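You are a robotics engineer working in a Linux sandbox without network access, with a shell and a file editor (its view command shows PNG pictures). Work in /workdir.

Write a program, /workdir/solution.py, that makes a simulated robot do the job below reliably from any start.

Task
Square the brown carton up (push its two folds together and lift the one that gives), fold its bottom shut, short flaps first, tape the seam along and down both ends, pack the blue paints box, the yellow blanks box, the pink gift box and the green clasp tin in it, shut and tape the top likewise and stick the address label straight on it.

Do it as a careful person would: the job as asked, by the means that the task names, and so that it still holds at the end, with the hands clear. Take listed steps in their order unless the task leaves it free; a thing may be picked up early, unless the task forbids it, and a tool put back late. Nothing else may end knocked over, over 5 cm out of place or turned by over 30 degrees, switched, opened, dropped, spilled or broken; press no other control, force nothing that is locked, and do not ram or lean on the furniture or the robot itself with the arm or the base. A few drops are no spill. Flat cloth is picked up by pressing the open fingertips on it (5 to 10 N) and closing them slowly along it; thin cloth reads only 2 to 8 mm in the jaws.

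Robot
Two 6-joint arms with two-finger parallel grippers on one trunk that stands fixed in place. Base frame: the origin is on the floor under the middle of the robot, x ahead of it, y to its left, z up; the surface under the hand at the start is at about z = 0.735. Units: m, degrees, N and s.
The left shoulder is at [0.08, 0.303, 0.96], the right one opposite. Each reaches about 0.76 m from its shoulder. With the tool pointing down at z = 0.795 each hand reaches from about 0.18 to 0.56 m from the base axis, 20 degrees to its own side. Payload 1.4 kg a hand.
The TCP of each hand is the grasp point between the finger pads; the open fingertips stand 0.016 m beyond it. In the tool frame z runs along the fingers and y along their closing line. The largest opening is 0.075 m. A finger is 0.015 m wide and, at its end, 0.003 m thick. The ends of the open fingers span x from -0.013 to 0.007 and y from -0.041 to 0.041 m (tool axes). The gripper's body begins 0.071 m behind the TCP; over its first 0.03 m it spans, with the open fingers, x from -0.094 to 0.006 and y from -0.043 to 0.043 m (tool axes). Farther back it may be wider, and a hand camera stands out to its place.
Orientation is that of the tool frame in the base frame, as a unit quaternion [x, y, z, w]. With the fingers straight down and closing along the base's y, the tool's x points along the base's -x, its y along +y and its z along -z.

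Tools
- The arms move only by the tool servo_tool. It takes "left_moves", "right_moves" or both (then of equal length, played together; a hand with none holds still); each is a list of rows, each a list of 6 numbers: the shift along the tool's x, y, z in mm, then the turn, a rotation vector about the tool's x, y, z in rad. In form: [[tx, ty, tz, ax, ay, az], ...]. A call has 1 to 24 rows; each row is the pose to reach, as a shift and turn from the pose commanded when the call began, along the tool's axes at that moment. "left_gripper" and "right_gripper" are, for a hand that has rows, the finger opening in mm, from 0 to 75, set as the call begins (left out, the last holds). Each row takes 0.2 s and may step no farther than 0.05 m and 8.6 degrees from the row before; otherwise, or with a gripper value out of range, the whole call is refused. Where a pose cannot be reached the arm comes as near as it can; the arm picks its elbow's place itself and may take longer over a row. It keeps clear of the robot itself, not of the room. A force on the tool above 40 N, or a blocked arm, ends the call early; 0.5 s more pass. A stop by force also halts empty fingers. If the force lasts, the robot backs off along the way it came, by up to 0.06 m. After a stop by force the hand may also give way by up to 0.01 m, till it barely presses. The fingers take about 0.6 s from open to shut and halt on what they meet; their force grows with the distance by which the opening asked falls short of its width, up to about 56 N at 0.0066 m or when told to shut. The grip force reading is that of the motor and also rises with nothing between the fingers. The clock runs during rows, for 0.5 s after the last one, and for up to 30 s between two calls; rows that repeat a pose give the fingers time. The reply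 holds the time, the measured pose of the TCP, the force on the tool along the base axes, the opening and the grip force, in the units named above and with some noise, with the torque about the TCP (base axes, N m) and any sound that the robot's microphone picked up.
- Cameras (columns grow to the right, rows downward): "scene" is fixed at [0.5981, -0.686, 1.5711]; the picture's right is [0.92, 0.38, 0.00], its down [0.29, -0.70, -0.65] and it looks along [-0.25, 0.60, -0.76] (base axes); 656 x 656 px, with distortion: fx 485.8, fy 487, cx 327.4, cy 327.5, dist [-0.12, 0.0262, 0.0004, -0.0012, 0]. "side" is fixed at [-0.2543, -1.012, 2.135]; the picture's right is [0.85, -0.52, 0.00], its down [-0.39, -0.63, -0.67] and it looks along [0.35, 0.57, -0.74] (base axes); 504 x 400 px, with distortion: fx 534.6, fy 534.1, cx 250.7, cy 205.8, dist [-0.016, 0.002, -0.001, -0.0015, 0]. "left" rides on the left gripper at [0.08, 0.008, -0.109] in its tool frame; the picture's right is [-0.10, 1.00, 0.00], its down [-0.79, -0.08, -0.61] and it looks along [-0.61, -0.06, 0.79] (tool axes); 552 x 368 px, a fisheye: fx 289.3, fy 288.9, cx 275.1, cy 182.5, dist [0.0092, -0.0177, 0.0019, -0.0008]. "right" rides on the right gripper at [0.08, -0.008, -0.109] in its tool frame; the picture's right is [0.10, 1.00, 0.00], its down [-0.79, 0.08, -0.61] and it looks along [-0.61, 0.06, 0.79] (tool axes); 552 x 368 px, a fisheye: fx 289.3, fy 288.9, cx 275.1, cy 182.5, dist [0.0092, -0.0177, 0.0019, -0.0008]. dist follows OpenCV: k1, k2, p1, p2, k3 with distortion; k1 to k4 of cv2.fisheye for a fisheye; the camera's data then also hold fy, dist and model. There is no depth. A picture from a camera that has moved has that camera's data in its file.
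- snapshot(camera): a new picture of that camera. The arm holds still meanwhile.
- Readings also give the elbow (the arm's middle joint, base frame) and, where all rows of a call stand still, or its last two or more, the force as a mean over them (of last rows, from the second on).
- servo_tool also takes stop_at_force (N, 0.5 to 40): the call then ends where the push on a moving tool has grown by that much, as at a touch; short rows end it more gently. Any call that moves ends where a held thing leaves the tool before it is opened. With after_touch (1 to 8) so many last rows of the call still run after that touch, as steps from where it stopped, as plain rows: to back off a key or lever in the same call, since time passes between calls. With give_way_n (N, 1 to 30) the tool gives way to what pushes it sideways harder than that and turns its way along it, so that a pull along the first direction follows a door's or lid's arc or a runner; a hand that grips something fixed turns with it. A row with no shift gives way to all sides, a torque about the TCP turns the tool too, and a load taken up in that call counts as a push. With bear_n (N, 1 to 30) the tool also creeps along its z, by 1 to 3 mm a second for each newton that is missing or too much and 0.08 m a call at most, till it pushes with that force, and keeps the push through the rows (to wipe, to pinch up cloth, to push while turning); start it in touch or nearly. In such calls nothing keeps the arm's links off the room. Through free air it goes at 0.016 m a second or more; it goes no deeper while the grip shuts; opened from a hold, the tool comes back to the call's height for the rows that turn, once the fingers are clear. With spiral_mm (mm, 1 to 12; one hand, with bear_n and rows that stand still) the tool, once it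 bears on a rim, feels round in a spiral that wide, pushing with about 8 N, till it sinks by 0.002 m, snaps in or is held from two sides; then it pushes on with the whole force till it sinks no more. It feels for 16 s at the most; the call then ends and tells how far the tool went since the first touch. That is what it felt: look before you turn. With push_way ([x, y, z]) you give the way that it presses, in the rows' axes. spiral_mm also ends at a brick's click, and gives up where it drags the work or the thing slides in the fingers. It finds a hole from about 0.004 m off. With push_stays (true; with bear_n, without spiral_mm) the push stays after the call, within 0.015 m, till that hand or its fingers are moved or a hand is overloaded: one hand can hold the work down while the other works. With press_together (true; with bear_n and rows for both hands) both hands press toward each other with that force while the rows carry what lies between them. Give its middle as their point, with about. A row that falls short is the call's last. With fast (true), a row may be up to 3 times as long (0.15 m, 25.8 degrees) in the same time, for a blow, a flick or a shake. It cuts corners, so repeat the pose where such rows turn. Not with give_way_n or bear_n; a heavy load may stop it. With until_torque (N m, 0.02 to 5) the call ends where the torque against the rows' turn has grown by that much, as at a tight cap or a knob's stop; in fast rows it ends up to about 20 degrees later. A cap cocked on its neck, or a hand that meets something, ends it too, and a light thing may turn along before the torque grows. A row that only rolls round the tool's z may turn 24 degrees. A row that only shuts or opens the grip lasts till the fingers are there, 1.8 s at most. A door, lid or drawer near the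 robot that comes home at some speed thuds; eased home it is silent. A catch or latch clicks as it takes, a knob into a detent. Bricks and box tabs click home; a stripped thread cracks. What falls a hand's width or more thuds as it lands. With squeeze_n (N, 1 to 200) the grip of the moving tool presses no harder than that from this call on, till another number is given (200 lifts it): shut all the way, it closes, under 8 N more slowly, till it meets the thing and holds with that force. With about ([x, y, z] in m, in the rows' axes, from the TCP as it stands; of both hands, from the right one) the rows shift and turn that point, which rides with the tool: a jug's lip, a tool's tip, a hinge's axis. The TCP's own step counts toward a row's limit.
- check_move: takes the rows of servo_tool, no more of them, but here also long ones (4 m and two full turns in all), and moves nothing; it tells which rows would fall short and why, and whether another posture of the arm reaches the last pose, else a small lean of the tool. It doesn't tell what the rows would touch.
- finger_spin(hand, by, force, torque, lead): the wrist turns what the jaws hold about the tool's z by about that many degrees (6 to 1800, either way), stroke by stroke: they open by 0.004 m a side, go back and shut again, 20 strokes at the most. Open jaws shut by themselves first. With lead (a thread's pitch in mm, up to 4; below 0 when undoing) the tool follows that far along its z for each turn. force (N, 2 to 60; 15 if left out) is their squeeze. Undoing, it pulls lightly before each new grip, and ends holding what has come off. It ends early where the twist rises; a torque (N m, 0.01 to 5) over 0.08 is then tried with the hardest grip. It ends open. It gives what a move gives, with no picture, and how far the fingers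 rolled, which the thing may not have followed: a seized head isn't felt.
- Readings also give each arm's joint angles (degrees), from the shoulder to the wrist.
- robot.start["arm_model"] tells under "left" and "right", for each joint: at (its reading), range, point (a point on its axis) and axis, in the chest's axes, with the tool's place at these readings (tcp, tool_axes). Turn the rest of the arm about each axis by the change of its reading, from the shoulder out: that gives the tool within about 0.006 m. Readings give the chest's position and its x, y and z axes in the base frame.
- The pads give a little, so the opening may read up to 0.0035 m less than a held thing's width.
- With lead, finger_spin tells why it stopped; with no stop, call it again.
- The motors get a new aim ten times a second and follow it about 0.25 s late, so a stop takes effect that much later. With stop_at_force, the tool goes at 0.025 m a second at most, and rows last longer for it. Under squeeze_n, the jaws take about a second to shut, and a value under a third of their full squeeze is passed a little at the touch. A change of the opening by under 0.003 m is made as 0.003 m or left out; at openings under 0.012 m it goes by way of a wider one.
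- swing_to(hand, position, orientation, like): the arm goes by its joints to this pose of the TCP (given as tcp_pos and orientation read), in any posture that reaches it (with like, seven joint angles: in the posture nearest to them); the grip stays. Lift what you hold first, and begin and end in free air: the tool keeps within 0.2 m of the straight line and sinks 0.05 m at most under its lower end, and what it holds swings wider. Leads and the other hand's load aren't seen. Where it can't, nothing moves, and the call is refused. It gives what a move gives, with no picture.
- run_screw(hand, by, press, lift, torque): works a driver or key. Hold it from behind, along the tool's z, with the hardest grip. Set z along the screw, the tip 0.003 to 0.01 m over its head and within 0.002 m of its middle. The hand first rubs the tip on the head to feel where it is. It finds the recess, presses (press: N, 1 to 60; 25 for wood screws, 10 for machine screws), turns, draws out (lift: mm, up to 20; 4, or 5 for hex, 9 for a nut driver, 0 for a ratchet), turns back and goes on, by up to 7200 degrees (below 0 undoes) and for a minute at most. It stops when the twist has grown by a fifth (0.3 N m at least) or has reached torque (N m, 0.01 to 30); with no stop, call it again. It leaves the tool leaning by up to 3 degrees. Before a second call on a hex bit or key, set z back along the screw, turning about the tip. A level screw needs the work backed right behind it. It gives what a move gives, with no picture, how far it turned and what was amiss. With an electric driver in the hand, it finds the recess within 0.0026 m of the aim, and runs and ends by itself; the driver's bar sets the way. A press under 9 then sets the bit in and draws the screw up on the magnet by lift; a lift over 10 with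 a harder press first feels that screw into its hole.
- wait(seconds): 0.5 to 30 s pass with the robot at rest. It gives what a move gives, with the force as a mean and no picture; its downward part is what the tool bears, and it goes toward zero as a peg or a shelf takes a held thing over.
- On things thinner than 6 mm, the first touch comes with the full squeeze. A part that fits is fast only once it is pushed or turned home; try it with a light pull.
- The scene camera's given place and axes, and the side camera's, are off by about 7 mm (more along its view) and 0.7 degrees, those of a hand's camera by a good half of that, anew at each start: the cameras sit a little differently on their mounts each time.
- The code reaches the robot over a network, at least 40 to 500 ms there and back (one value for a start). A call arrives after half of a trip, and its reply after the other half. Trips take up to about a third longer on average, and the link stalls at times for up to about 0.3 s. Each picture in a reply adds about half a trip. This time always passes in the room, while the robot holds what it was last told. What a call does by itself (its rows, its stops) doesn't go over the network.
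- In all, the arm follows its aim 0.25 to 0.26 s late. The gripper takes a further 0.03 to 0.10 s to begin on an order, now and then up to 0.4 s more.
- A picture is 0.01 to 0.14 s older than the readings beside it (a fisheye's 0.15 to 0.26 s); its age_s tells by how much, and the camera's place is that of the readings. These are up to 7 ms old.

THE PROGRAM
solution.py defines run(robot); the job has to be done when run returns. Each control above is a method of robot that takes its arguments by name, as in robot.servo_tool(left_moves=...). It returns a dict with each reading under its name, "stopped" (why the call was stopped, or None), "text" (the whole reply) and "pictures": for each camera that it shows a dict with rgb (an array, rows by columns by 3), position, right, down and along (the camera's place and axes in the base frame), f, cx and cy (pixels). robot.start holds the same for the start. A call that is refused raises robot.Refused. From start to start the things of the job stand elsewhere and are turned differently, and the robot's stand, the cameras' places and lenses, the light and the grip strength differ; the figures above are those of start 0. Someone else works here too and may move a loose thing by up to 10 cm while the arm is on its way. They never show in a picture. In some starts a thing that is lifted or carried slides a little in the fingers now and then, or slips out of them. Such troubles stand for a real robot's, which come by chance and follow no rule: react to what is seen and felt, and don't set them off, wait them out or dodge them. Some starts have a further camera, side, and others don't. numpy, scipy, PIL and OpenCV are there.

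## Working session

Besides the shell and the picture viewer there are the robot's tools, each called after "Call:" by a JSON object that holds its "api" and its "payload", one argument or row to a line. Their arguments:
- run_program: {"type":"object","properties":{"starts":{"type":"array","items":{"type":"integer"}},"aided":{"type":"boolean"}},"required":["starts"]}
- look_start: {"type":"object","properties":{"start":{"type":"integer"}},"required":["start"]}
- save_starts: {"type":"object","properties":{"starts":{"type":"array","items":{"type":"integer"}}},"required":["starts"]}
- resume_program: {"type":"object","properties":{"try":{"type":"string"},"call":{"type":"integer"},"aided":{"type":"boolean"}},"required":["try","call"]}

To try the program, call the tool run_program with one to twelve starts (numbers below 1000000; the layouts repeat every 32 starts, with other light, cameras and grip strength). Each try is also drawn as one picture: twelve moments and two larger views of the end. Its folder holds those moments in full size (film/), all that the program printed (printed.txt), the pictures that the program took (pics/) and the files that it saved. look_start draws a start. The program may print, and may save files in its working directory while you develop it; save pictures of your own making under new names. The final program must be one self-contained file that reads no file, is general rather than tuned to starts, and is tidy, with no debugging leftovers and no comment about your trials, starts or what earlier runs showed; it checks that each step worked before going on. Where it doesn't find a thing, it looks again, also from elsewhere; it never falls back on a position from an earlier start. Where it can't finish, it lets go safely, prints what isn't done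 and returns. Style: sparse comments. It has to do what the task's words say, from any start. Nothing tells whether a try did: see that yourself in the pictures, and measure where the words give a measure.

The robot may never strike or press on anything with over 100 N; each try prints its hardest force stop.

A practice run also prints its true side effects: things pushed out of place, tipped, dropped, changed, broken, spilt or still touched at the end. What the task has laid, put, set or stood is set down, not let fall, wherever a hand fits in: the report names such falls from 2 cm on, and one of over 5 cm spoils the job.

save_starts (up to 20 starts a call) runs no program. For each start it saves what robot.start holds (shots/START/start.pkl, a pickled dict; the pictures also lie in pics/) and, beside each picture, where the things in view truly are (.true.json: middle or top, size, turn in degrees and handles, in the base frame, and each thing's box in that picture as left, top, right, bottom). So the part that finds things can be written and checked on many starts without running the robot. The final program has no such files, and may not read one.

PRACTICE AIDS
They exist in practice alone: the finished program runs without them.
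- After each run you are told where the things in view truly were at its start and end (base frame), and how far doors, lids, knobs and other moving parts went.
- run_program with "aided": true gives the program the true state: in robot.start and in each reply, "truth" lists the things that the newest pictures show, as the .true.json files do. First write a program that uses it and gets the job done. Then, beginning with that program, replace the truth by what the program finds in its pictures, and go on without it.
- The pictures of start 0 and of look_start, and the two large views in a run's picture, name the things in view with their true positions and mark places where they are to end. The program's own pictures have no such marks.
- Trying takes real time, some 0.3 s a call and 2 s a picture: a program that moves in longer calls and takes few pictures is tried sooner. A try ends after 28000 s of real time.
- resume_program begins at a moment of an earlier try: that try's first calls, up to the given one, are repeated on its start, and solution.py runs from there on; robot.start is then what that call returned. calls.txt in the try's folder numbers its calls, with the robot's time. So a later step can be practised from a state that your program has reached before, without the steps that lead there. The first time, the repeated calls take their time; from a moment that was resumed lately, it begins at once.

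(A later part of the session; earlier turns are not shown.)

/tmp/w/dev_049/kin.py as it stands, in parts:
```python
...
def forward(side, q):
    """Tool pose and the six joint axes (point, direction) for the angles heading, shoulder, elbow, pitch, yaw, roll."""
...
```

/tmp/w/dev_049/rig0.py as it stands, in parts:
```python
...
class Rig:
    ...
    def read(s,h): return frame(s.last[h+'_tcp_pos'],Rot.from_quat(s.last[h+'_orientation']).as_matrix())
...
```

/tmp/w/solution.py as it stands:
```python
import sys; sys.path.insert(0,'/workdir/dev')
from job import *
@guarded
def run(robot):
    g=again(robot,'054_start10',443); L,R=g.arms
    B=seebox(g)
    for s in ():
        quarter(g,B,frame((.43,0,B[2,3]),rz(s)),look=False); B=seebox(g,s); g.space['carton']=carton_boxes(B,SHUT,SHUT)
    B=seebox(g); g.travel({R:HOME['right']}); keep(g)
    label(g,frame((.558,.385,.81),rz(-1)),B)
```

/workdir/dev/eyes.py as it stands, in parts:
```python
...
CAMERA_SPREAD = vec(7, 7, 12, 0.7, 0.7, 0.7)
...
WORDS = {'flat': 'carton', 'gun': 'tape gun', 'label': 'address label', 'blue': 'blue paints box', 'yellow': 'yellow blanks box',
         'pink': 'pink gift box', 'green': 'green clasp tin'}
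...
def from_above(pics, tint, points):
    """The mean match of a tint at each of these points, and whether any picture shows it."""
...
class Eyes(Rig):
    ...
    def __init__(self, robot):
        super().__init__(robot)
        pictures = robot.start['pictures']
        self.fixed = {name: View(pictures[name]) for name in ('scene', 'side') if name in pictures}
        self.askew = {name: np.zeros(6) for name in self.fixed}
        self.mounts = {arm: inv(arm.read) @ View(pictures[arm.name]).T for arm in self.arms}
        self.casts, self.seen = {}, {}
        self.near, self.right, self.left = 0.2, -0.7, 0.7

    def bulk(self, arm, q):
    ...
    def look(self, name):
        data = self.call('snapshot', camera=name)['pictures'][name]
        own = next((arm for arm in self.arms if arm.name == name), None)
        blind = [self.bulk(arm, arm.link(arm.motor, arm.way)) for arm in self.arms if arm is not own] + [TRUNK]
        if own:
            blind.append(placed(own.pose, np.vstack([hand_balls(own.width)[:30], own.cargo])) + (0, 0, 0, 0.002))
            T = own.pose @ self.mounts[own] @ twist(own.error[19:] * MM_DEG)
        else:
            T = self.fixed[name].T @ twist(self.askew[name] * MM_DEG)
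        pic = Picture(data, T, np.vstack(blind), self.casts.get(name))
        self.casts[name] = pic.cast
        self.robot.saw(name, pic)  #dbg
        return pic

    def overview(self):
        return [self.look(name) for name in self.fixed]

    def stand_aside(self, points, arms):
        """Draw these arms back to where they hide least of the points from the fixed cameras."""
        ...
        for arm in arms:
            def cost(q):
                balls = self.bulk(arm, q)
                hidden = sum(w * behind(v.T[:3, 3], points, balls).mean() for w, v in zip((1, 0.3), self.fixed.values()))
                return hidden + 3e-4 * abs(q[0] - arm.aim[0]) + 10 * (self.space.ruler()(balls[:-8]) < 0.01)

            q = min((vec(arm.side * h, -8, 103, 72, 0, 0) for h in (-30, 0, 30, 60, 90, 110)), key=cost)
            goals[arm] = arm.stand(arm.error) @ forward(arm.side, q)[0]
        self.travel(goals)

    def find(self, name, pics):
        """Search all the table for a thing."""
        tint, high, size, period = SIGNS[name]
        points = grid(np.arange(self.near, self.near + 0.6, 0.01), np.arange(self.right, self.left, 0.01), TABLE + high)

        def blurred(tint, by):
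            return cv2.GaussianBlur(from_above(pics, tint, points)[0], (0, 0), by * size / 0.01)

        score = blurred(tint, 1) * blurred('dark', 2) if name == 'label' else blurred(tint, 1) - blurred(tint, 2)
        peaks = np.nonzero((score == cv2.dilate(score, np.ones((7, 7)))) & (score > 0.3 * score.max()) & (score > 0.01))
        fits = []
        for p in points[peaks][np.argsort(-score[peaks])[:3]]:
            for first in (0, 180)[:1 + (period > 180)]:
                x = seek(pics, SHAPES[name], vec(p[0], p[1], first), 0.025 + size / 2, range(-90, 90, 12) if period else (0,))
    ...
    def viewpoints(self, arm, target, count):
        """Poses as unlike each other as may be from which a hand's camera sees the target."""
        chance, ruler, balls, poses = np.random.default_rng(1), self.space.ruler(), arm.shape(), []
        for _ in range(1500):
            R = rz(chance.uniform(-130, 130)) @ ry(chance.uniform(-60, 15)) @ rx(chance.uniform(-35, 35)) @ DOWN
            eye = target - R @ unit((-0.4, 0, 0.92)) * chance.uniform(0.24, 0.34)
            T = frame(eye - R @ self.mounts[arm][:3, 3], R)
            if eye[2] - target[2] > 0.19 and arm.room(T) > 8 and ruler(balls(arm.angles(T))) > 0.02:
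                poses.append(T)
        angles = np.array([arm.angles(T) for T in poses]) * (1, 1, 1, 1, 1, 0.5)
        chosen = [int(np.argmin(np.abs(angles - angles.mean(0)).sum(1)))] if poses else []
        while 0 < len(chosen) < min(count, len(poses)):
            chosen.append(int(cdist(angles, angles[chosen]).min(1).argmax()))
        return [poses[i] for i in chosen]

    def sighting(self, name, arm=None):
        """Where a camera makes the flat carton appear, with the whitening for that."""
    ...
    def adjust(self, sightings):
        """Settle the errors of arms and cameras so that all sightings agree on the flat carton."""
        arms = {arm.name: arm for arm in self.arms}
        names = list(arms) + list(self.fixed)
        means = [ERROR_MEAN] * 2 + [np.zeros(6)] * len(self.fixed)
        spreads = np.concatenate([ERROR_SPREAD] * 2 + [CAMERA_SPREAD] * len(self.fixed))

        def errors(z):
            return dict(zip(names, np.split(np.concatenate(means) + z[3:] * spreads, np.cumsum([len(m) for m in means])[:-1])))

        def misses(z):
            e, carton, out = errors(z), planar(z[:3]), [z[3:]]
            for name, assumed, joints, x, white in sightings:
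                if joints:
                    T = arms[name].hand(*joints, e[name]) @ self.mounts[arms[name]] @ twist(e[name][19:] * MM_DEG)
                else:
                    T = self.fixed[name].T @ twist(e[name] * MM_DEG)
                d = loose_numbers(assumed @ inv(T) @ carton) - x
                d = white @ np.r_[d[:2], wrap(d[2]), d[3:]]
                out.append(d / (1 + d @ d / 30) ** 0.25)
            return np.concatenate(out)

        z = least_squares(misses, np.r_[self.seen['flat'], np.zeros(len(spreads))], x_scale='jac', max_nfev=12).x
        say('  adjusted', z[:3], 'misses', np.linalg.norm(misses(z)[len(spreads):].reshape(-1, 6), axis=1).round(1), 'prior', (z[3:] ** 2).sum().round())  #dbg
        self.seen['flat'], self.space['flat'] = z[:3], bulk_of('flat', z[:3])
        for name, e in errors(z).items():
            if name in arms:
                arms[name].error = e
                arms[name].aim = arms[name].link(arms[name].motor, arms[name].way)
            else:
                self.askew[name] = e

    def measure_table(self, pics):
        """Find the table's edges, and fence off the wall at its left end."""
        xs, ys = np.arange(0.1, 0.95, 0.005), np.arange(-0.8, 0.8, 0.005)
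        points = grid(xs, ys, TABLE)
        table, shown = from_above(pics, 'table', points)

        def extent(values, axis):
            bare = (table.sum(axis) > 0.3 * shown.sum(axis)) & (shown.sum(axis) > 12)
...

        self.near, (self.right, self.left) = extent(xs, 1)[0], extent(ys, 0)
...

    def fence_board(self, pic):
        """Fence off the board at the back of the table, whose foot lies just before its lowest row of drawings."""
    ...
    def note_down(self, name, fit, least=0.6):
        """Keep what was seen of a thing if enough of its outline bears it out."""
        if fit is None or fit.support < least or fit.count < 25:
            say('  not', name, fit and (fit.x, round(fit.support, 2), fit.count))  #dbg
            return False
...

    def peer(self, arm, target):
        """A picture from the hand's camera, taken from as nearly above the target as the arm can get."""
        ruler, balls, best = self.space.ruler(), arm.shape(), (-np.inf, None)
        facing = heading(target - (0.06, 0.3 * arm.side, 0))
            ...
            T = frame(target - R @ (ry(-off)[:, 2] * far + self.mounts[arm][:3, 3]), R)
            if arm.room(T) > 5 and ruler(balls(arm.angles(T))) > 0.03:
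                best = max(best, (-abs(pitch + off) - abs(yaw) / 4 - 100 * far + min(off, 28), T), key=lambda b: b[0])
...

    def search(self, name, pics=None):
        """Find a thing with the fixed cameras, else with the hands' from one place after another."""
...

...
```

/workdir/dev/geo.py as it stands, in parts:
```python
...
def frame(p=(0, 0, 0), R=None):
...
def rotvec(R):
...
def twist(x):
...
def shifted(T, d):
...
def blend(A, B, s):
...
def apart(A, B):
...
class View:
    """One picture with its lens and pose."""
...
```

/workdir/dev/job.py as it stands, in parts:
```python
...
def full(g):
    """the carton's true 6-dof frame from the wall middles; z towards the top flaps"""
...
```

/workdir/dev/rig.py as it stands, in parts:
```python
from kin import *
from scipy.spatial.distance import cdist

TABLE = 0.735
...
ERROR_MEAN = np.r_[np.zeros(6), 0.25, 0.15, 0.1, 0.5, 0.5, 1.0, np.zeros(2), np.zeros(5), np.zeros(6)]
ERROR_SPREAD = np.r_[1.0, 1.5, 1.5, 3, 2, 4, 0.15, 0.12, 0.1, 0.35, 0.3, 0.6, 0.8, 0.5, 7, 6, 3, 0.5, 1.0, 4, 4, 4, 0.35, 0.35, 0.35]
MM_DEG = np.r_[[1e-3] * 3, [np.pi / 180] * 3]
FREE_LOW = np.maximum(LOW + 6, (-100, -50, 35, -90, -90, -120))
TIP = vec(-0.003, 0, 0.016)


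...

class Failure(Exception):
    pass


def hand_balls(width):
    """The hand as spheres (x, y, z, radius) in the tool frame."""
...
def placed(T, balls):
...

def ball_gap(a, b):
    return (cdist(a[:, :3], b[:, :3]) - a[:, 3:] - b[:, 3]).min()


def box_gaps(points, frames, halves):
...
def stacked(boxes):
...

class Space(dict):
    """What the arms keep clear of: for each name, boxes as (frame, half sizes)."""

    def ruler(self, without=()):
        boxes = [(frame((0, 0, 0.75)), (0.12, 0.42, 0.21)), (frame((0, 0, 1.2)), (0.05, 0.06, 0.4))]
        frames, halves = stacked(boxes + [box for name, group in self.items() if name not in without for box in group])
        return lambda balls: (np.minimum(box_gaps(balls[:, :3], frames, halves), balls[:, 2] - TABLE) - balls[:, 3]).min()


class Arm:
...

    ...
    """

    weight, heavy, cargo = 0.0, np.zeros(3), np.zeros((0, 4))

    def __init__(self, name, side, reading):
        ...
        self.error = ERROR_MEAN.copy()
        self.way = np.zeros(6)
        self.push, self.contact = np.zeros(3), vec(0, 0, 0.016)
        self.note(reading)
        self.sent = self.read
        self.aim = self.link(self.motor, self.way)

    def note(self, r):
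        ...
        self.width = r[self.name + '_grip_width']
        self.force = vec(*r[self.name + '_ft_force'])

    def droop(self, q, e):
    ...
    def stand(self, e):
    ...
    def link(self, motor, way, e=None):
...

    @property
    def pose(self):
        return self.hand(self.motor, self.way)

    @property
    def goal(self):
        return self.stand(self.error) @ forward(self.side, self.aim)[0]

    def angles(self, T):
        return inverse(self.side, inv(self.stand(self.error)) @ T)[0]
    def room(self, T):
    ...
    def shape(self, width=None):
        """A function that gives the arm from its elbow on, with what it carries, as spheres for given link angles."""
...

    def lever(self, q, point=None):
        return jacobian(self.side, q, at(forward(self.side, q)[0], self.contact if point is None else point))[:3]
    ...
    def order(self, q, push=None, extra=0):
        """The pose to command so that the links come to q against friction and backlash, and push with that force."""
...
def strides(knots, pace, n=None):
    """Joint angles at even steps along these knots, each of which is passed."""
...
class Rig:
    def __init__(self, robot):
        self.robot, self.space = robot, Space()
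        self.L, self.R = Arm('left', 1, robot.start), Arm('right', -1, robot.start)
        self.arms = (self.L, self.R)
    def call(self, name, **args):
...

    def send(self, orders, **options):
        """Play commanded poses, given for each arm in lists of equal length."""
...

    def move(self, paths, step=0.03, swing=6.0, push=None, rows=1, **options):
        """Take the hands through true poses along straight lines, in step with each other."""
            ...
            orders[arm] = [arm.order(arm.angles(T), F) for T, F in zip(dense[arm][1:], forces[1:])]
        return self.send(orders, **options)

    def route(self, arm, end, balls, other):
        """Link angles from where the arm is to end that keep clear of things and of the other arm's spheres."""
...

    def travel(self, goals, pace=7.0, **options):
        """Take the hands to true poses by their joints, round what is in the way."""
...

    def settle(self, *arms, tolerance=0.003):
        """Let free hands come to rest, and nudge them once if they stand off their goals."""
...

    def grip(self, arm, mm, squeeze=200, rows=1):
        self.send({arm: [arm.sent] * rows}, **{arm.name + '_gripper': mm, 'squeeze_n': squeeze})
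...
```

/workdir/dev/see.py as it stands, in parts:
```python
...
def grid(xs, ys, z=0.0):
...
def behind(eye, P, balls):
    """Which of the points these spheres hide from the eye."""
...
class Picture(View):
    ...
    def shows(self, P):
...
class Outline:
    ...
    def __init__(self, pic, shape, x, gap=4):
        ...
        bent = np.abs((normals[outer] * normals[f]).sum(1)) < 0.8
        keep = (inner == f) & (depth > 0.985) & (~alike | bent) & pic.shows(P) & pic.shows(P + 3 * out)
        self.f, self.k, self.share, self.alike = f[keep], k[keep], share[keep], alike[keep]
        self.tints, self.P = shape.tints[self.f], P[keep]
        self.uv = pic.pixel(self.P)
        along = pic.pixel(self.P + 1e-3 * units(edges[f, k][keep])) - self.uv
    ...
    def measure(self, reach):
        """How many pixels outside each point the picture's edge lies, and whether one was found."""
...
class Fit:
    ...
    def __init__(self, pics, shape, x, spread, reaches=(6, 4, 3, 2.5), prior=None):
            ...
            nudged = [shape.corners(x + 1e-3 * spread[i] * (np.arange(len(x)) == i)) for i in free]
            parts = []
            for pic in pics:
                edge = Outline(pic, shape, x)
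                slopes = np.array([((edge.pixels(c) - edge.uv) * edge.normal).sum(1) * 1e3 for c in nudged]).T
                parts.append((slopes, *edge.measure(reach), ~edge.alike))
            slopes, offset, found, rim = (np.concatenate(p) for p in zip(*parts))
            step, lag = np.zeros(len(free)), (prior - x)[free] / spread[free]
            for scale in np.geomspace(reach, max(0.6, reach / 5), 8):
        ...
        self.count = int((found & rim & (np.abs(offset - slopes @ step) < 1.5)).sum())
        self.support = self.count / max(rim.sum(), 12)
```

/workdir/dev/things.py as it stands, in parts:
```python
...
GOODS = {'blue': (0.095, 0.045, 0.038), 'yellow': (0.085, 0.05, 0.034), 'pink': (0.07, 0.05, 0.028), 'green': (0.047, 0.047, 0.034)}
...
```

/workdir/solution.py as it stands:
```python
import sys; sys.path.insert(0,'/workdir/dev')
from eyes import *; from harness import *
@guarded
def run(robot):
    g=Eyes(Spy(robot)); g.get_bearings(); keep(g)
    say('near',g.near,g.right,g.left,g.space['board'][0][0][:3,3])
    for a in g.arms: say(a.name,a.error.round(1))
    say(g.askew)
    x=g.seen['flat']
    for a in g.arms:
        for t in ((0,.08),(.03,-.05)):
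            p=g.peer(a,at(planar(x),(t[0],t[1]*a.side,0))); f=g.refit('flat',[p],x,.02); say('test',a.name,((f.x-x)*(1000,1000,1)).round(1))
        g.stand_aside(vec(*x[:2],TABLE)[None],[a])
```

```bash
cd /workdir; for r in 009 010 011 012 013 014 015 016 017 018 040 041 042 043 044; do f=$(ls -d runs/${r}* | head -1); if grep -q gun_at $f/solution.py; then echo "#### $f"; grep -E "go\(|gun_at" $f/solution.py | cut -c1-210 | head -9; fi; done
```

```text
#### runs/010_start10
    g.travel({R:gun_at((0.47,-0.05,0.87),115,65)@V},pace=4); rep(g,'up',R); snap(g); tr(g,'red tape gun'); snap(g,'right'); keep(g)
#### runs/011_start10
    g.move({R:gun_at(P+(0,0,.04),s,50)@V},step=.015); ro('above'); snap(g,'left',q=1); snap(g); tr(g,'red tape gun')
    g.move({R:gun_at(P,s,50)@V},step=.01); g.move({R:gun_at(P,s,50)@V},push={R:vec(0,0,-6)},rows=3); ro('press'); snap(g,'left',q=1); keep(g)
        g.move({R:gun_at(P+sv*d,s,50)@V},step=.01); ro(d); snap(g,'left',q=1)
        g.move({R:gun_at(P+sv*.1,s,b)@V},swing=4); ro(b); snap(g,'left',q=1)
#### runs/014_start10
        g.move({R:gun_at(P+(0,0,.02),s,b)@V},push={R:vec(0,0,0)}); g.move({R:gun_at(P,s,b)@V},step=.01); g.move({R:gun_at(P,s,b)@V},push={R:vec(0,0,-F)},rows=3); ro((b,F))
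        g.move({R:gun_at(P+sv*.06,s,b)@V},step=.01); ro('moved')
        g.move({R:gun_at(P+sv*.06,s,b)@V},push={R:vec(0,0,0)},rows=2)
        g.move({R:gun_at(P+sv*.08+(0,0,.02),s,60)@V}); ro('lifted'); snap(g,q=1); keep(g)
#### runs/015_start10
    g.move({R:gun_at(P+(0,0,.02),s,60)@V},push={R:vec(0,0,0)})
        g.move({R:gun_at(P+(0,0,.02),s,b)@V},push={R:vec(0,0,0)}); g.move({R:gun_at(P,s,b)@V},step=.01); g.move({R:gun_at(P,s,b)@V},push={R:vec(0,0,-F)},rows=3); ro((b,F)); snap(g,'left',q=1)
        g.move({R:gun_at(P+sv*.05,s,b-25)@V},step=.01); ro('moved')
        g.move({R:gun_at(P+sv*.05,s,b-25)@V},push={R:vec(0,0,0)},rows=2)
        g.move({R:gun_at(P+sv*.07+(0,0,.02),s,70)@V}); ro('lifted'); snap(g,q=1); keep(g)
#### runs/016_start10
    g.move({R:gun_at((0.47,-0.1,0.79),110,60)@V},push={R:vec(0,0,0)})
        g.move({R:gun_at(P+(0,0,.02),s,b)@V},push={R:vec(0,0,0)}); g.move({R:gun_at(P,s,b)@V},step=.01); g.move({R:gun_at(P,s,b)@V},push={R:vec(0,0,-F)},rows=3); ro((b,F)); snap(g,'left',q=1)
        g.move({R:gun_at(P+sv*.05,s,b-15)@V},step=.01); ro('moved')
        g.move({R:gun_at(P+sv*.05,s,b-15)@V},push={R:vec(0,0,0)},rows=2)
        g.move({R:gun_at(P+sv*.07+(0,0,.02),s,80)@V}); ro('lifted'); snap(g,q=1); keep(g)
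#### runs/017_start10
    g.move({R:gun_at((0.458,0.03,0.80),125,90)@V},step=.01); ro('up'); snap(g,'left',q=1); snap(g,q=1)
#### runs/018_start10
    g.move({L:shifted(L.goal,(0,0,.04)),R:gun_at((0.47,-0.1,0.80),110,60)@V},push={R:vec(0,0,0),L:vec(0,0,0)})
    g.move({R:gun_at(P+(0,0,.03),s,b)@V}); g.move({R:gun_at(P,s,b)@V},step=.01); g.move({R:gun_at(P,s,b)@V},push={R:vec(0,0,-8)},rows=3); ro(b)
    g.move({R:gun_at(P+sv*.05,s,b)@V},step=.01); ro('moved'); snap(g)
    g.move({R:gun_at(P+sv*.05,s,b)@V},push={R:vec(0,0,0)},rows=2)
    g.move({R:gun_at(P+sv*.07+(0,0,.03),s,b)@V}); ro('lifted'); snap(g); snap(g,'left'); keep(g)
#### runs/040_start10
    go=lambda x,z,b,F,**k: g.move({R:gun_at(P(x,z),s,b)@V},push={R:F},**k)
    go(-.15,0.0,135,O); ro('near')
    go(-.124,0.0,135,O,step=.01); ro('touch',0)
    go(-.124,0.0,135,X*5,rows=3); ro('press'); keep(g)
    go(-.124,0.025,130,X*5+Z*1,step=.008); ro('up',0)
    go(-.124,0.05,120,X*5+Z*2,step=.008); ro('up')
        go(-.111-.013*c,.052+.013*sn,120-a*.4,(X*c-Z*sn)*5+(X*sn+Z*c)*2,step=.008); ro(a,0)
    go(-.07,.065,85,X*2-Z*5,step=.008); ro('top'); keep(g)
#### runs/041_start10
    go=lambda x,z,b,F,**k: g.move({R:gun_at(P(x,z),s,b)@V},push={R:F},**k)
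    go(0,.07,70,X*1-Z*6,step=.012); ro('mid',0)
    go(.09,.07,45,X*0-Z*6,step=.012); ro('top'); keep(g)
    go(.11,.07,40,X*0-Z*4,step=.008); ro('edge',0)
        go(.111+.013*sn,.057+.013*c,40-a*.1,-Z*3*c-X*1*sn,step=.008); ro(a,a==90)
    go(.122,.0,30,-X*1-Z*1,step=.008); ro('wall'); keep(g)
    for b in (45,55,65): go(.122,-.005,b,-X*1-Z*1,step=.008,swing=4); ro(b)
#### runs/042_start10
    go=lambda x,z,b,F,**k: g.move({R:gun_at(P(x,z),s,b)@V},push={R:F},**k)
    ro('now'); go(.09,.07,45,O); go(.08,.11,50,O); go(-.10,.11,70,O); go(-.10,.09,70,O); ro('over')
    go(-.10,.071,70,O,step=.008); ro('down',0)
        go(x,.071,70,-Z*F,rows=2); x+=.02; go(x,.071,70,-Z*F,step=.007); ro(F)
    go(.03,.071,60,-Z*5,step=.01); ro('on'); go(.09,.071,45,-Z*5,step=.01); ro('on'); keep(g)
#### runs/043_start10
    g.move({R:gun_at(at(B,(-.2,0,.11)),119,115)@REVERSED})
#### runs/044_start10
    g.move({R:gun_at(at(B,(-.2,0,.11)),119,115)@REVERSED})
```

```bash
cd /workdir; cp -r dev old/dev2; python3 - <<'EOF'
s=open('dev/rig.py').read()
def rep(a,b):
    global s
    assert s.count(a)==1,(s.count(a),a); s=s.replace(a,b)
rep("from kin import *\n","from kin import *\nimport re\n")
rep("TIP = vec(-0.003, 0, 0.016)\n","TIP, UP, NONE = vec(-0.003, 0, 0.016), vec(0, 0, 1), vec(0, 0, 0)\n")
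rep("""class Failure(Exception):
    pass
""","""def up(T, height):
    return shifted(T, height * UP)


class Failure(Exception):
    pass
""")
rep("""def ball_gap(a, b):
    return (cdist(a[:, :3], b[:, :3]) - a[:, 3:] - b[:, 3]).min()
""","""def arm_gap(a, b):
    \"\"\"The gap between two arms' spheres, less what the robot keeps free by itself.\"\"\"
    return (cdist(a[:, :3], b[:, :3]) - a[:, 3:] - b[:, 3]).min() - 0.02
""")
s=s.replace("ball_gap(","arm_gap(")
rep("""class Space(dict):""","""def clearance(boxes, balls):
    return (box_gaps(balls[:, :3], *stacked(boxes)) - balls[:, 3]).min()


def filling(boxes):
    \"\"\"Spheres that fill these boxes.\"\"\"
    balls = []
    for T, half in boxes:
        r = np.clip(min(half), 0.016, 0.03)
        spans = [np.linspace(-h, h, 1 + int(np.ceil(h / 0.8 / r))) for h in np.maximum(np.subtract(half, 0.75 * r), 0)]
        points = at(T, np.stack(np.meshgrid(*spans), -1).reshape(-1, 3))
        balls.append(np.c_[points, np.full(len(points), r)])
    return np.vstack(balls)


class Space(dict):""")
rep("""    def ruler(self, without=()):
        boxes = [(frame((0, 0, 0.75)), (0.12, 0.42, 0.21)), (frame((0, 0, 1.2)), (0.05, 0.06, 0.4))]
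        frames, halves = stacked(boxes + [box for name, group in self.items() if name not in without for box in group])
        return lambda balls: (np.minimum(box_gaps(balls[:, :3], frames, halves), balls[:, 2] - TABLE) - balls[:, 3]).min()
""","""    def boxes(self, without=()):
        trunk = [(frame((0, 0, 0.75)), (0.12, 0.42, 0.21)), (frame((0, 0, 1.2)), (0.05, 0.06, 0.4))]
        return trunk + [box for name, group in self.items() if name not in without for box in group]

    def ruler(self, without=(), table=TABLE):
        frames, halves = stacked(self.boxes(without))
        return lambda balls: (np.minimum(box_gaps(balls[:, :3], frames, halves), balls[:, 2] - table) - balls[:, 3]).min()
""")
rep("""    weight, heavy, cargo = 0.0, np.zeros(3), np.zeros((0, 4))
""","""    held, hold, weight, heavy, cargo, astray = None, None, 0.0, NONE, np.zeros((0, 4)), False
""")
rep("""        self.way = np.zeros(6)
        self.push, self.contact = np.zeros(3), vec(0, 0, 0.016)
        self.note(reading)
        self.sent = self.read
        self.aim = self.link(self.motor, self.way)
""","""        self.contact = TIP
        self.note(reading)
        self.rebase()

    def rebase(self):
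        self.way, self.push, self.astray = np.zeros(6), NONE, False
        self.sent, self.aim = self.read, self.link(self.motor, self.way)
""")
rep("""        self.force = vec(*r[self.name + '_ft_force'])
""","""        self.force = vec(*r[self.name + '_ft_force'])  #dbg
""")
rep("""    def angles(self, T):""","""    @property
    def touch(self):
        return at(self.pose, self.contact)

    @property
    def lag(self):
        return self.touch - at(self.goal, self.contact)

    def angles(self, T):""")
rep("""    def lever(self, q, point=None):""","""    def balls(self, T=None, width=None):
        return self.shape(width)(self.aim if T is None else self.angles(T))

    def lever(self, q, point=None):""")
a=s.index("    def send(self"); b=s.index("    def move(self")
s=s[:a]+'''    def other(self, arm):
        return self.R if arm is self.L else self.L

    def send(self, orders, jaws=None, **options):
        """Play commanded poses, given for each arm in lists of equal length; jaws gives openings."""
        rows = {arm: [arm.sent] for arm in orders}
        for poses in zip(*orders.values()):
            ends = [(rows[arm][-1], T) for arm, T in zip(orders, poses)]
            n = 1 + int(max(np.max(np.divide(apart(*pair), (0.047, 8.2))) for pair in ends))
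            for arm, pair in zip(orders, ends):
                rows[arm] += [blend(*pair, (k + 1) / n) for k in range(n)]
        total = len(rows[arm]) - 1
        done = int(np.ceil(total / np.ceil(total / 24)))
        args = {arm.name + '_gripper': min(75.0, 1000.0 * width) for arm, width in (jaws or {}).items() if arm in rows}
        for arm in rows:
            steps = inv(arm.sent) @ np.array(rows[arm][1:done + 1])
            args[arm.name + '_moves'] = np.c_[steps[:, :3, 3] * 1000, rotvec(steps[:, :3, :3])].tolist()
        r = self.call('servo_tool', **args, **options)
        self.heard += ' '.join(re.findall('heard: (.*)', r['text']))
        if r['stopped']:
            for arm in self.arms:
                arm.rebase()
            raise Failure(r['stopped'].split(';')[0].split(': ')[-1])
        short = re.search(r'(\\w+) hand out of reach\\D*(\\d+).*?short by ([\\d.]+) m and ([\\d.]+) deg', r['text'])
        done, miss = (int(short[2]), vec(short[3], short[4])) if short else (done, 0)
        for arm, (*_, before, last) in ((arm, rows[arm][:done + 1]) for arm in rows):
            arm.sent = last
            if short and short[1] == arm.name:
                arm.sent, arm.astray = blend(last, before, min(1, np.mean(miss / np.add(apart(last, before), 1e-6)))), True
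        if np.any(miss > vec(0.03, 15)):
            for arm in rows:
                arm.aim = arm.link(arm.motor, arm.way)
            raise Failure(f'the {short[1]} arm is in the way of the robot')
        if done < total:
            self.send({arm: rows[arm][done + 1:] for arm in rows}, **options)

'''+s[b:]
rep("""        self.robot, self.space = robot, Space()
""","""        self.robot, self.space, self.heard = robot, Space(), ''
""")
rep("""        return self.send(orders, **options)

    def route""","""        self.send(orders, **options)

    def route""")
a=s.index("    def travel(self"); b=s.index("    def settle(self")
s=s[:a]+'''    def travel(self, goals, jaws=None, pace=7.0):
        """Take the hands to true poses by their joints, round what is in the way."""
        for arm in goals:
            arm.push = NONE
            if arm.astray:
                self.call('swing_to', hand=arm.name, position=arm.sent[:3, 3].tolist(),
                          orientation=Rot.from_matrix(arm.sent[:3, :3]).as_quat().tolist())
                arm.astray = False
        ends = {arm: arm.angles(goals[arm]) if arm in goals else arm.aim for arm in self.arms}
        shapes = {arm: arm.shape(max(arm.width, (jaws or {}).get(arm, 0))) for arm in self.arms}
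        if min(arm.room(T) for arm, T in goals.items()) < -2.5:
            raise Failure('a place is out of reach')
        for first, second in (self.arms, self.arms[::-1]):
            knots = {arm: self.route(arm, ends[arm], shapes[arm], shapes[other](q))
                     for arm, other, q in ((first, second, second.aim), (second, first, ends[first])) if arm in goals}
            if all(knots.values()):
                break
        else:
            raise Failure('there is no free way for the hands')
        n = max(len(strides(k, pace)) for k in knots.values())
        ways = {arm: strides(k, pace, n) for arm, k in knots.items()}
        if len(ways) == 1 or all(arm_gap(*map(lambda arm, q: shapes[arm](q), ways, qs)) > 0.028 for qs in zip(*ways.values())):
            self.send({arm: [arm.order(q) for q in way] for arm, way in ways.items()}, jaws)
        else:
            for arm, k in knots.items():
                self.send({arm: [arm.order(q) for q in strides(k, pace)]}, jaws)

'''+s[b:]
a=s.index("    def grip(self")
s=s[:a]+'''    def grip(self, arm, width, squeeze=200, rows=2):
        self.send({arm: [arm.sent] * rows}, {arm: width}, squeeze_n=squeeze)
        return arm.width

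    def bear(self, push, rows=2):
        """Change the forces with which the hands push where they are."""
        self.move({arm: arm.goal for arm in push}, push=push, rows=rows)
'''
open('dev/rig.py','w').write(s)

s=open('dev/eyes.py').read()
rep("""    def overview(self):
        return [self.look(name) for name in self.fixed]

""","")
rep("""            def cost(q):
                balls = self.bulk(arm, q)
                hidden = sum(w * behind(v.T[:3, 3], points, balls).mean() for w, v in zip((1, 0.3), self.fixed.values()))
                return hidden + 3e-4 * abs(q[0] - arm.aim[0]) + 10 * (self.space.ruler()(balls[:-8]) < 0.01)

            q = min((vec(arm.side * h, -8, 103, 72, 0, 0) for h in (-30, 0, 30, 60, 90, 110)), key=cost)
            goals[arm] = arm.stand(arm.error) @ forward(arm.side, q)[0]
        self.travel(goals)
""","""            def cost(q):
                balls = self.bulk(arm, q)
                hidden = behind(self.fixed['scene'].T[:3, 3], points, balls).mean()
                return hidden + 3e-4 * abs(q[0] - arm.aim[0]) + 10 * (self.space.ruler()(balls[:-8]) < 0.01)

            q = min((vec(arm.side * h, -12, 101, 78, 0, 0) for h in (0, 30, 60, 90, 110)), key=cost)
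            if np.abs(q - arm.aim).max() > 5:
                goals[arm] = arm.stand(arm.error) @ forward(arm.side, q)[0]
        if goals:
            self.travel(goals)

    def roomy(self, arm, width=None, without=()):
        \"\"\"A test of whether a pose is in reach by so many degrees and free by so many metres.\"\"\"
        ruler, balls, other = self.space.ruler(without, TABLE - 1), arm.shape(width), self.other(arm).balls()

        def test(T, room, gap):
            if arm.room(T) < room:
                return False
            spheres = balls(arm.angles(T))
            return min(ruler(spheres), arm_gap(spheres, other)) > gap and (spheres[:, 2] - spheres[:, 3]).min() > TABLE
        return test
""")
rep("""        chance, ruler, balls, poses = np.random.default_rng(1), self.space.ruler(), arm.shape(), []""","""        chance, roomy, poses = np.random.default_rng(1), self.roomy(arm), []""")
rep("""arm.room(T) > 8 and ruler(balls(arm.angles(T))) > 0.02:""","""roomy(T, 8, 0.025):""")
rep("""        ruler, balls, best = self.space.ruler(), arm.shape(), (-np.inf, None)""","""        roomy, best = self.roomy(arm), (-np.inf, None)""")
rep("""            if arm.room(T) > 5 and ruler(balls(arm.angles(T))) > 0.03:""","""            if roomy(T, 5, 0.03):""")
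rep("""        if fit is None or fit.support < least or fit.count < 25:""","""        if fit is None or fit.support < least or fit.count < 25 or fit.shown < 0.55:""")
rep("""fit and (fit.x, round(fit.support, 2), fit.count))""","""fit and (fit.x, round(fit.support, 2), fit.count, round(fit.shown, 2)))""")
a=s.index("    def search(self"); 
s=s[:a]+'''    def search(self, name, pic=None):
        """Find a thing with the scene camera, else with the hands' from one place after another."""
        fit = self.find(name, [pic or self.look('scene')])
        if self.note_down(name, fit, 0.72 if name in GOODS else 0.55):
            return
        hints = [fit.x[:2]] if fit and fit.count > 5 else []
        hints += [self.seen[name][:2]] if name in self.seen else []
        for x, y in hints + [(self.near + x, y) for y in (0.35, 0.1, -0.15, -0.4) for x in (0.1, 0.3)]:
            arm = self.L if y > 0 else self.R
            pic = None if arm.held or arm.push.any() else self.peer(arm, vec(x, y, TABLE))
            if pic and self.note_down(name, self.find(name, [pic])):
                return
            if pic:
                self.stand_aside(vec(x, y, TABLE)[None], [arm])
                if self.note_down(name, self.find(name, [self.look('scene')]), 0.72 if name in GOODS else 0.55):
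                    return
        raise Failure(f'the {WORDS[name]} cannot be found')

    def get_bearings(self):
        """Learn the errors of arms and cameras from views of the flat carton, then find everything."""
        self.space['unknown'] = [(frame((0.6, 0, TABLE)), (0.42, 1, 0.095)), (frame((0.75, 0, 1)), (0.13, 0.4, 0.1))]
        self.space['wall'] = [(frame((0.5, 0.6, 1)), (1, 0.1, 1))]
        table = grid(np.linspace(0.25, 0.7, 10), np.linspace(-0.5, 0.5, 21), TABLE).reshape(-1, 3)
        self.stand_aside(table, self.arms)
        self.search('flat')
        sightings = self.sighting('scene')
        for arm in self.arms:
            for T in self.viewpoints(arm, vec(*self.seen['flat'][:2], TABLE), 9):
                self.travel({arm: T})
                self.settle(arm, tolerance=1)
                sightings += self.sighting(arm.name, arm)
            self.stand_aside(table, [arm])
        before = self.seen['flat']
        self.search('flat')
        if np.abs((self.seen['flat'] - before) / (0.005, 0.005, 1.5)).max() > 1:
            raise Failure('the carton was moved')
        if not all(any(s[0] == name for s in sightings[n:]) for name, n in (('scene', 0), ('left', 3), ('right', 0))):
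            raise Failure('the cameras do not see the carton')
        self.adjust(sightings)
        pic = self.look('scene')
        self.measure_table(pic)
        for name in ('label', 'gun', *GOODS):
            self.search(name, pic)
        self.fence_board(pic)
        del self.space['unknown']
'''
rep("""        if not all(any(s[0] == name for s in sightings[n:]) for name, n in (('scene', 0), ('left', 3), ('right', 0))):""",
"""        if any(sum(s[0] == name for s in sightings) < least for name, least in (('scene', 1), ('left', 3), ('right', 3))):""")
rep("def measure_table(self, pics):","def measure_table(self, pic):")
rep("table, shown = from_above(pics, 'table', points)","table, shown = from_above([pic], 'table', points)")
rep("""        self.fixed = {name: View(pictures[name]) for name in ('scene', 'side') if name in pictures}
        self.askew = {name: np.zeros(6) for name in self.fixed}
""","""        self.scene, self.askew = View(pictures['scene']).T, np.zeros(6)
""")
rep("T = self.fixed[name].T @ twist(self.askew[name] * MM_DEG)","T = self.scene @ twist(self.askew * MM_DEG)")
rep("behind(self.fixed['scene'].T[:3, 3], points","behind(self.scene[:3, 3], points")
rep("""        names = list(arms) + list(self.fixed)
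        means = [ERROR_MEAN] * 2 + [np.zeros(6)] * len(self.fixed)
        spreads = np.concatenate([ERROR_SPREAD] * 2 + [CAMERA_SPREAD] * len(self.fixed))

        def errors(z):
            return dict(zip(names, np.split(np.concatenate(means) + z[3:] * spreads, np.cumsum([len(m) for m in means])[:-1])))
""","""        means, spreads = np.r_[ERROR_MEAN, ERROR_MEAN, np.zeros(6)], np.r_[ERROR_SPREAD, ERROR_SPREAD, CAMERA_SPREAD]

        def errors(z):
            return dict(zip(('left', 'right', 'scene'), np.split(means + z[3:] * spreads, [len(ERROR_MEAN), 2 * len(ERROR_MEAN)])))
""")
rep("T = self.fixed[name].T @ twist(e[name] * MM_DEG)","T = self.scene @ twist(e[name] * MM_DEG)")
rep("""        for name, e in errors(z).items():
            if name in arms:
                arms[name].error = e
                arms[name].aim = arms[name].link(arms[name].motor, arms[name].way)
            else:
                self.askew[name] = e
""","""        self.L.error, self.R.error, self.askew = errors(z).values()
        for arm in self.arms:
            arm.aim = arm.link(arm.motor, arm.way)
""")
open('dev/eyes.py','w').write(s)

s=open('dev/see.py').read()
rep("""        keep = (inner == f) & (depth > 0.985) & (~alike | bent) & pic.shows(P) & pic.shows(P + 3 * out)
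""","""        keep = (inner == f) & (depth > 0.985) & (~alike | bent)
        self.whole = (keep & ~alike).sum()
        keep &= pic.shows(P) & pic.shows(P + 3 * out)
""")
rep("""            parts = []
""","""            parts, whole = [], 1
""")
rep("""                parts.append((slopes, *edge.measure(reach), ~edge.alike))
""","""                parts.append((slopes, *edge.measure(reach), ~edge.alike))
                whole += edge.whole
""")
rep("""        self.support = self.count / max(rim.sum(), 12)""","""        self.support, self.shown = self.count / max(rim.sum(), 12), rim.sum() / whole""")
open('dev/see.py','w').write(s)
EOF
grep -n "fixed" dev/eyes.py; python3 - <<'EOF'
import sys; sys.path.insert(0,'/workdir/dev')
from eyes import *
np.set_printoptions(precision=3,suppress=True)
T=forward(1,vec(0,-12,101,78,0,0))[0]; print(T[:3,3],T[:3,2]); b=placed(T,hand_balls(.075)); print(Space().ruler()(b))
for h in (30,60,90,110): print(h,Space().ruler()(placed(forward(1,vec(h,-12,101,78,0,0))[0],hand_balls(.075))))
EOF
```

```text
63:        """Draw these arms back to where they hide least of the points from the fixed cameras."""
[0.28  0.3   1.038] [ 0.225  0.    -0.974]
0.15685562452295354
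30 0.12686757959573722
60 0.1082264549271694
90 0.1152155236782564
110 0.09402410923329471
```

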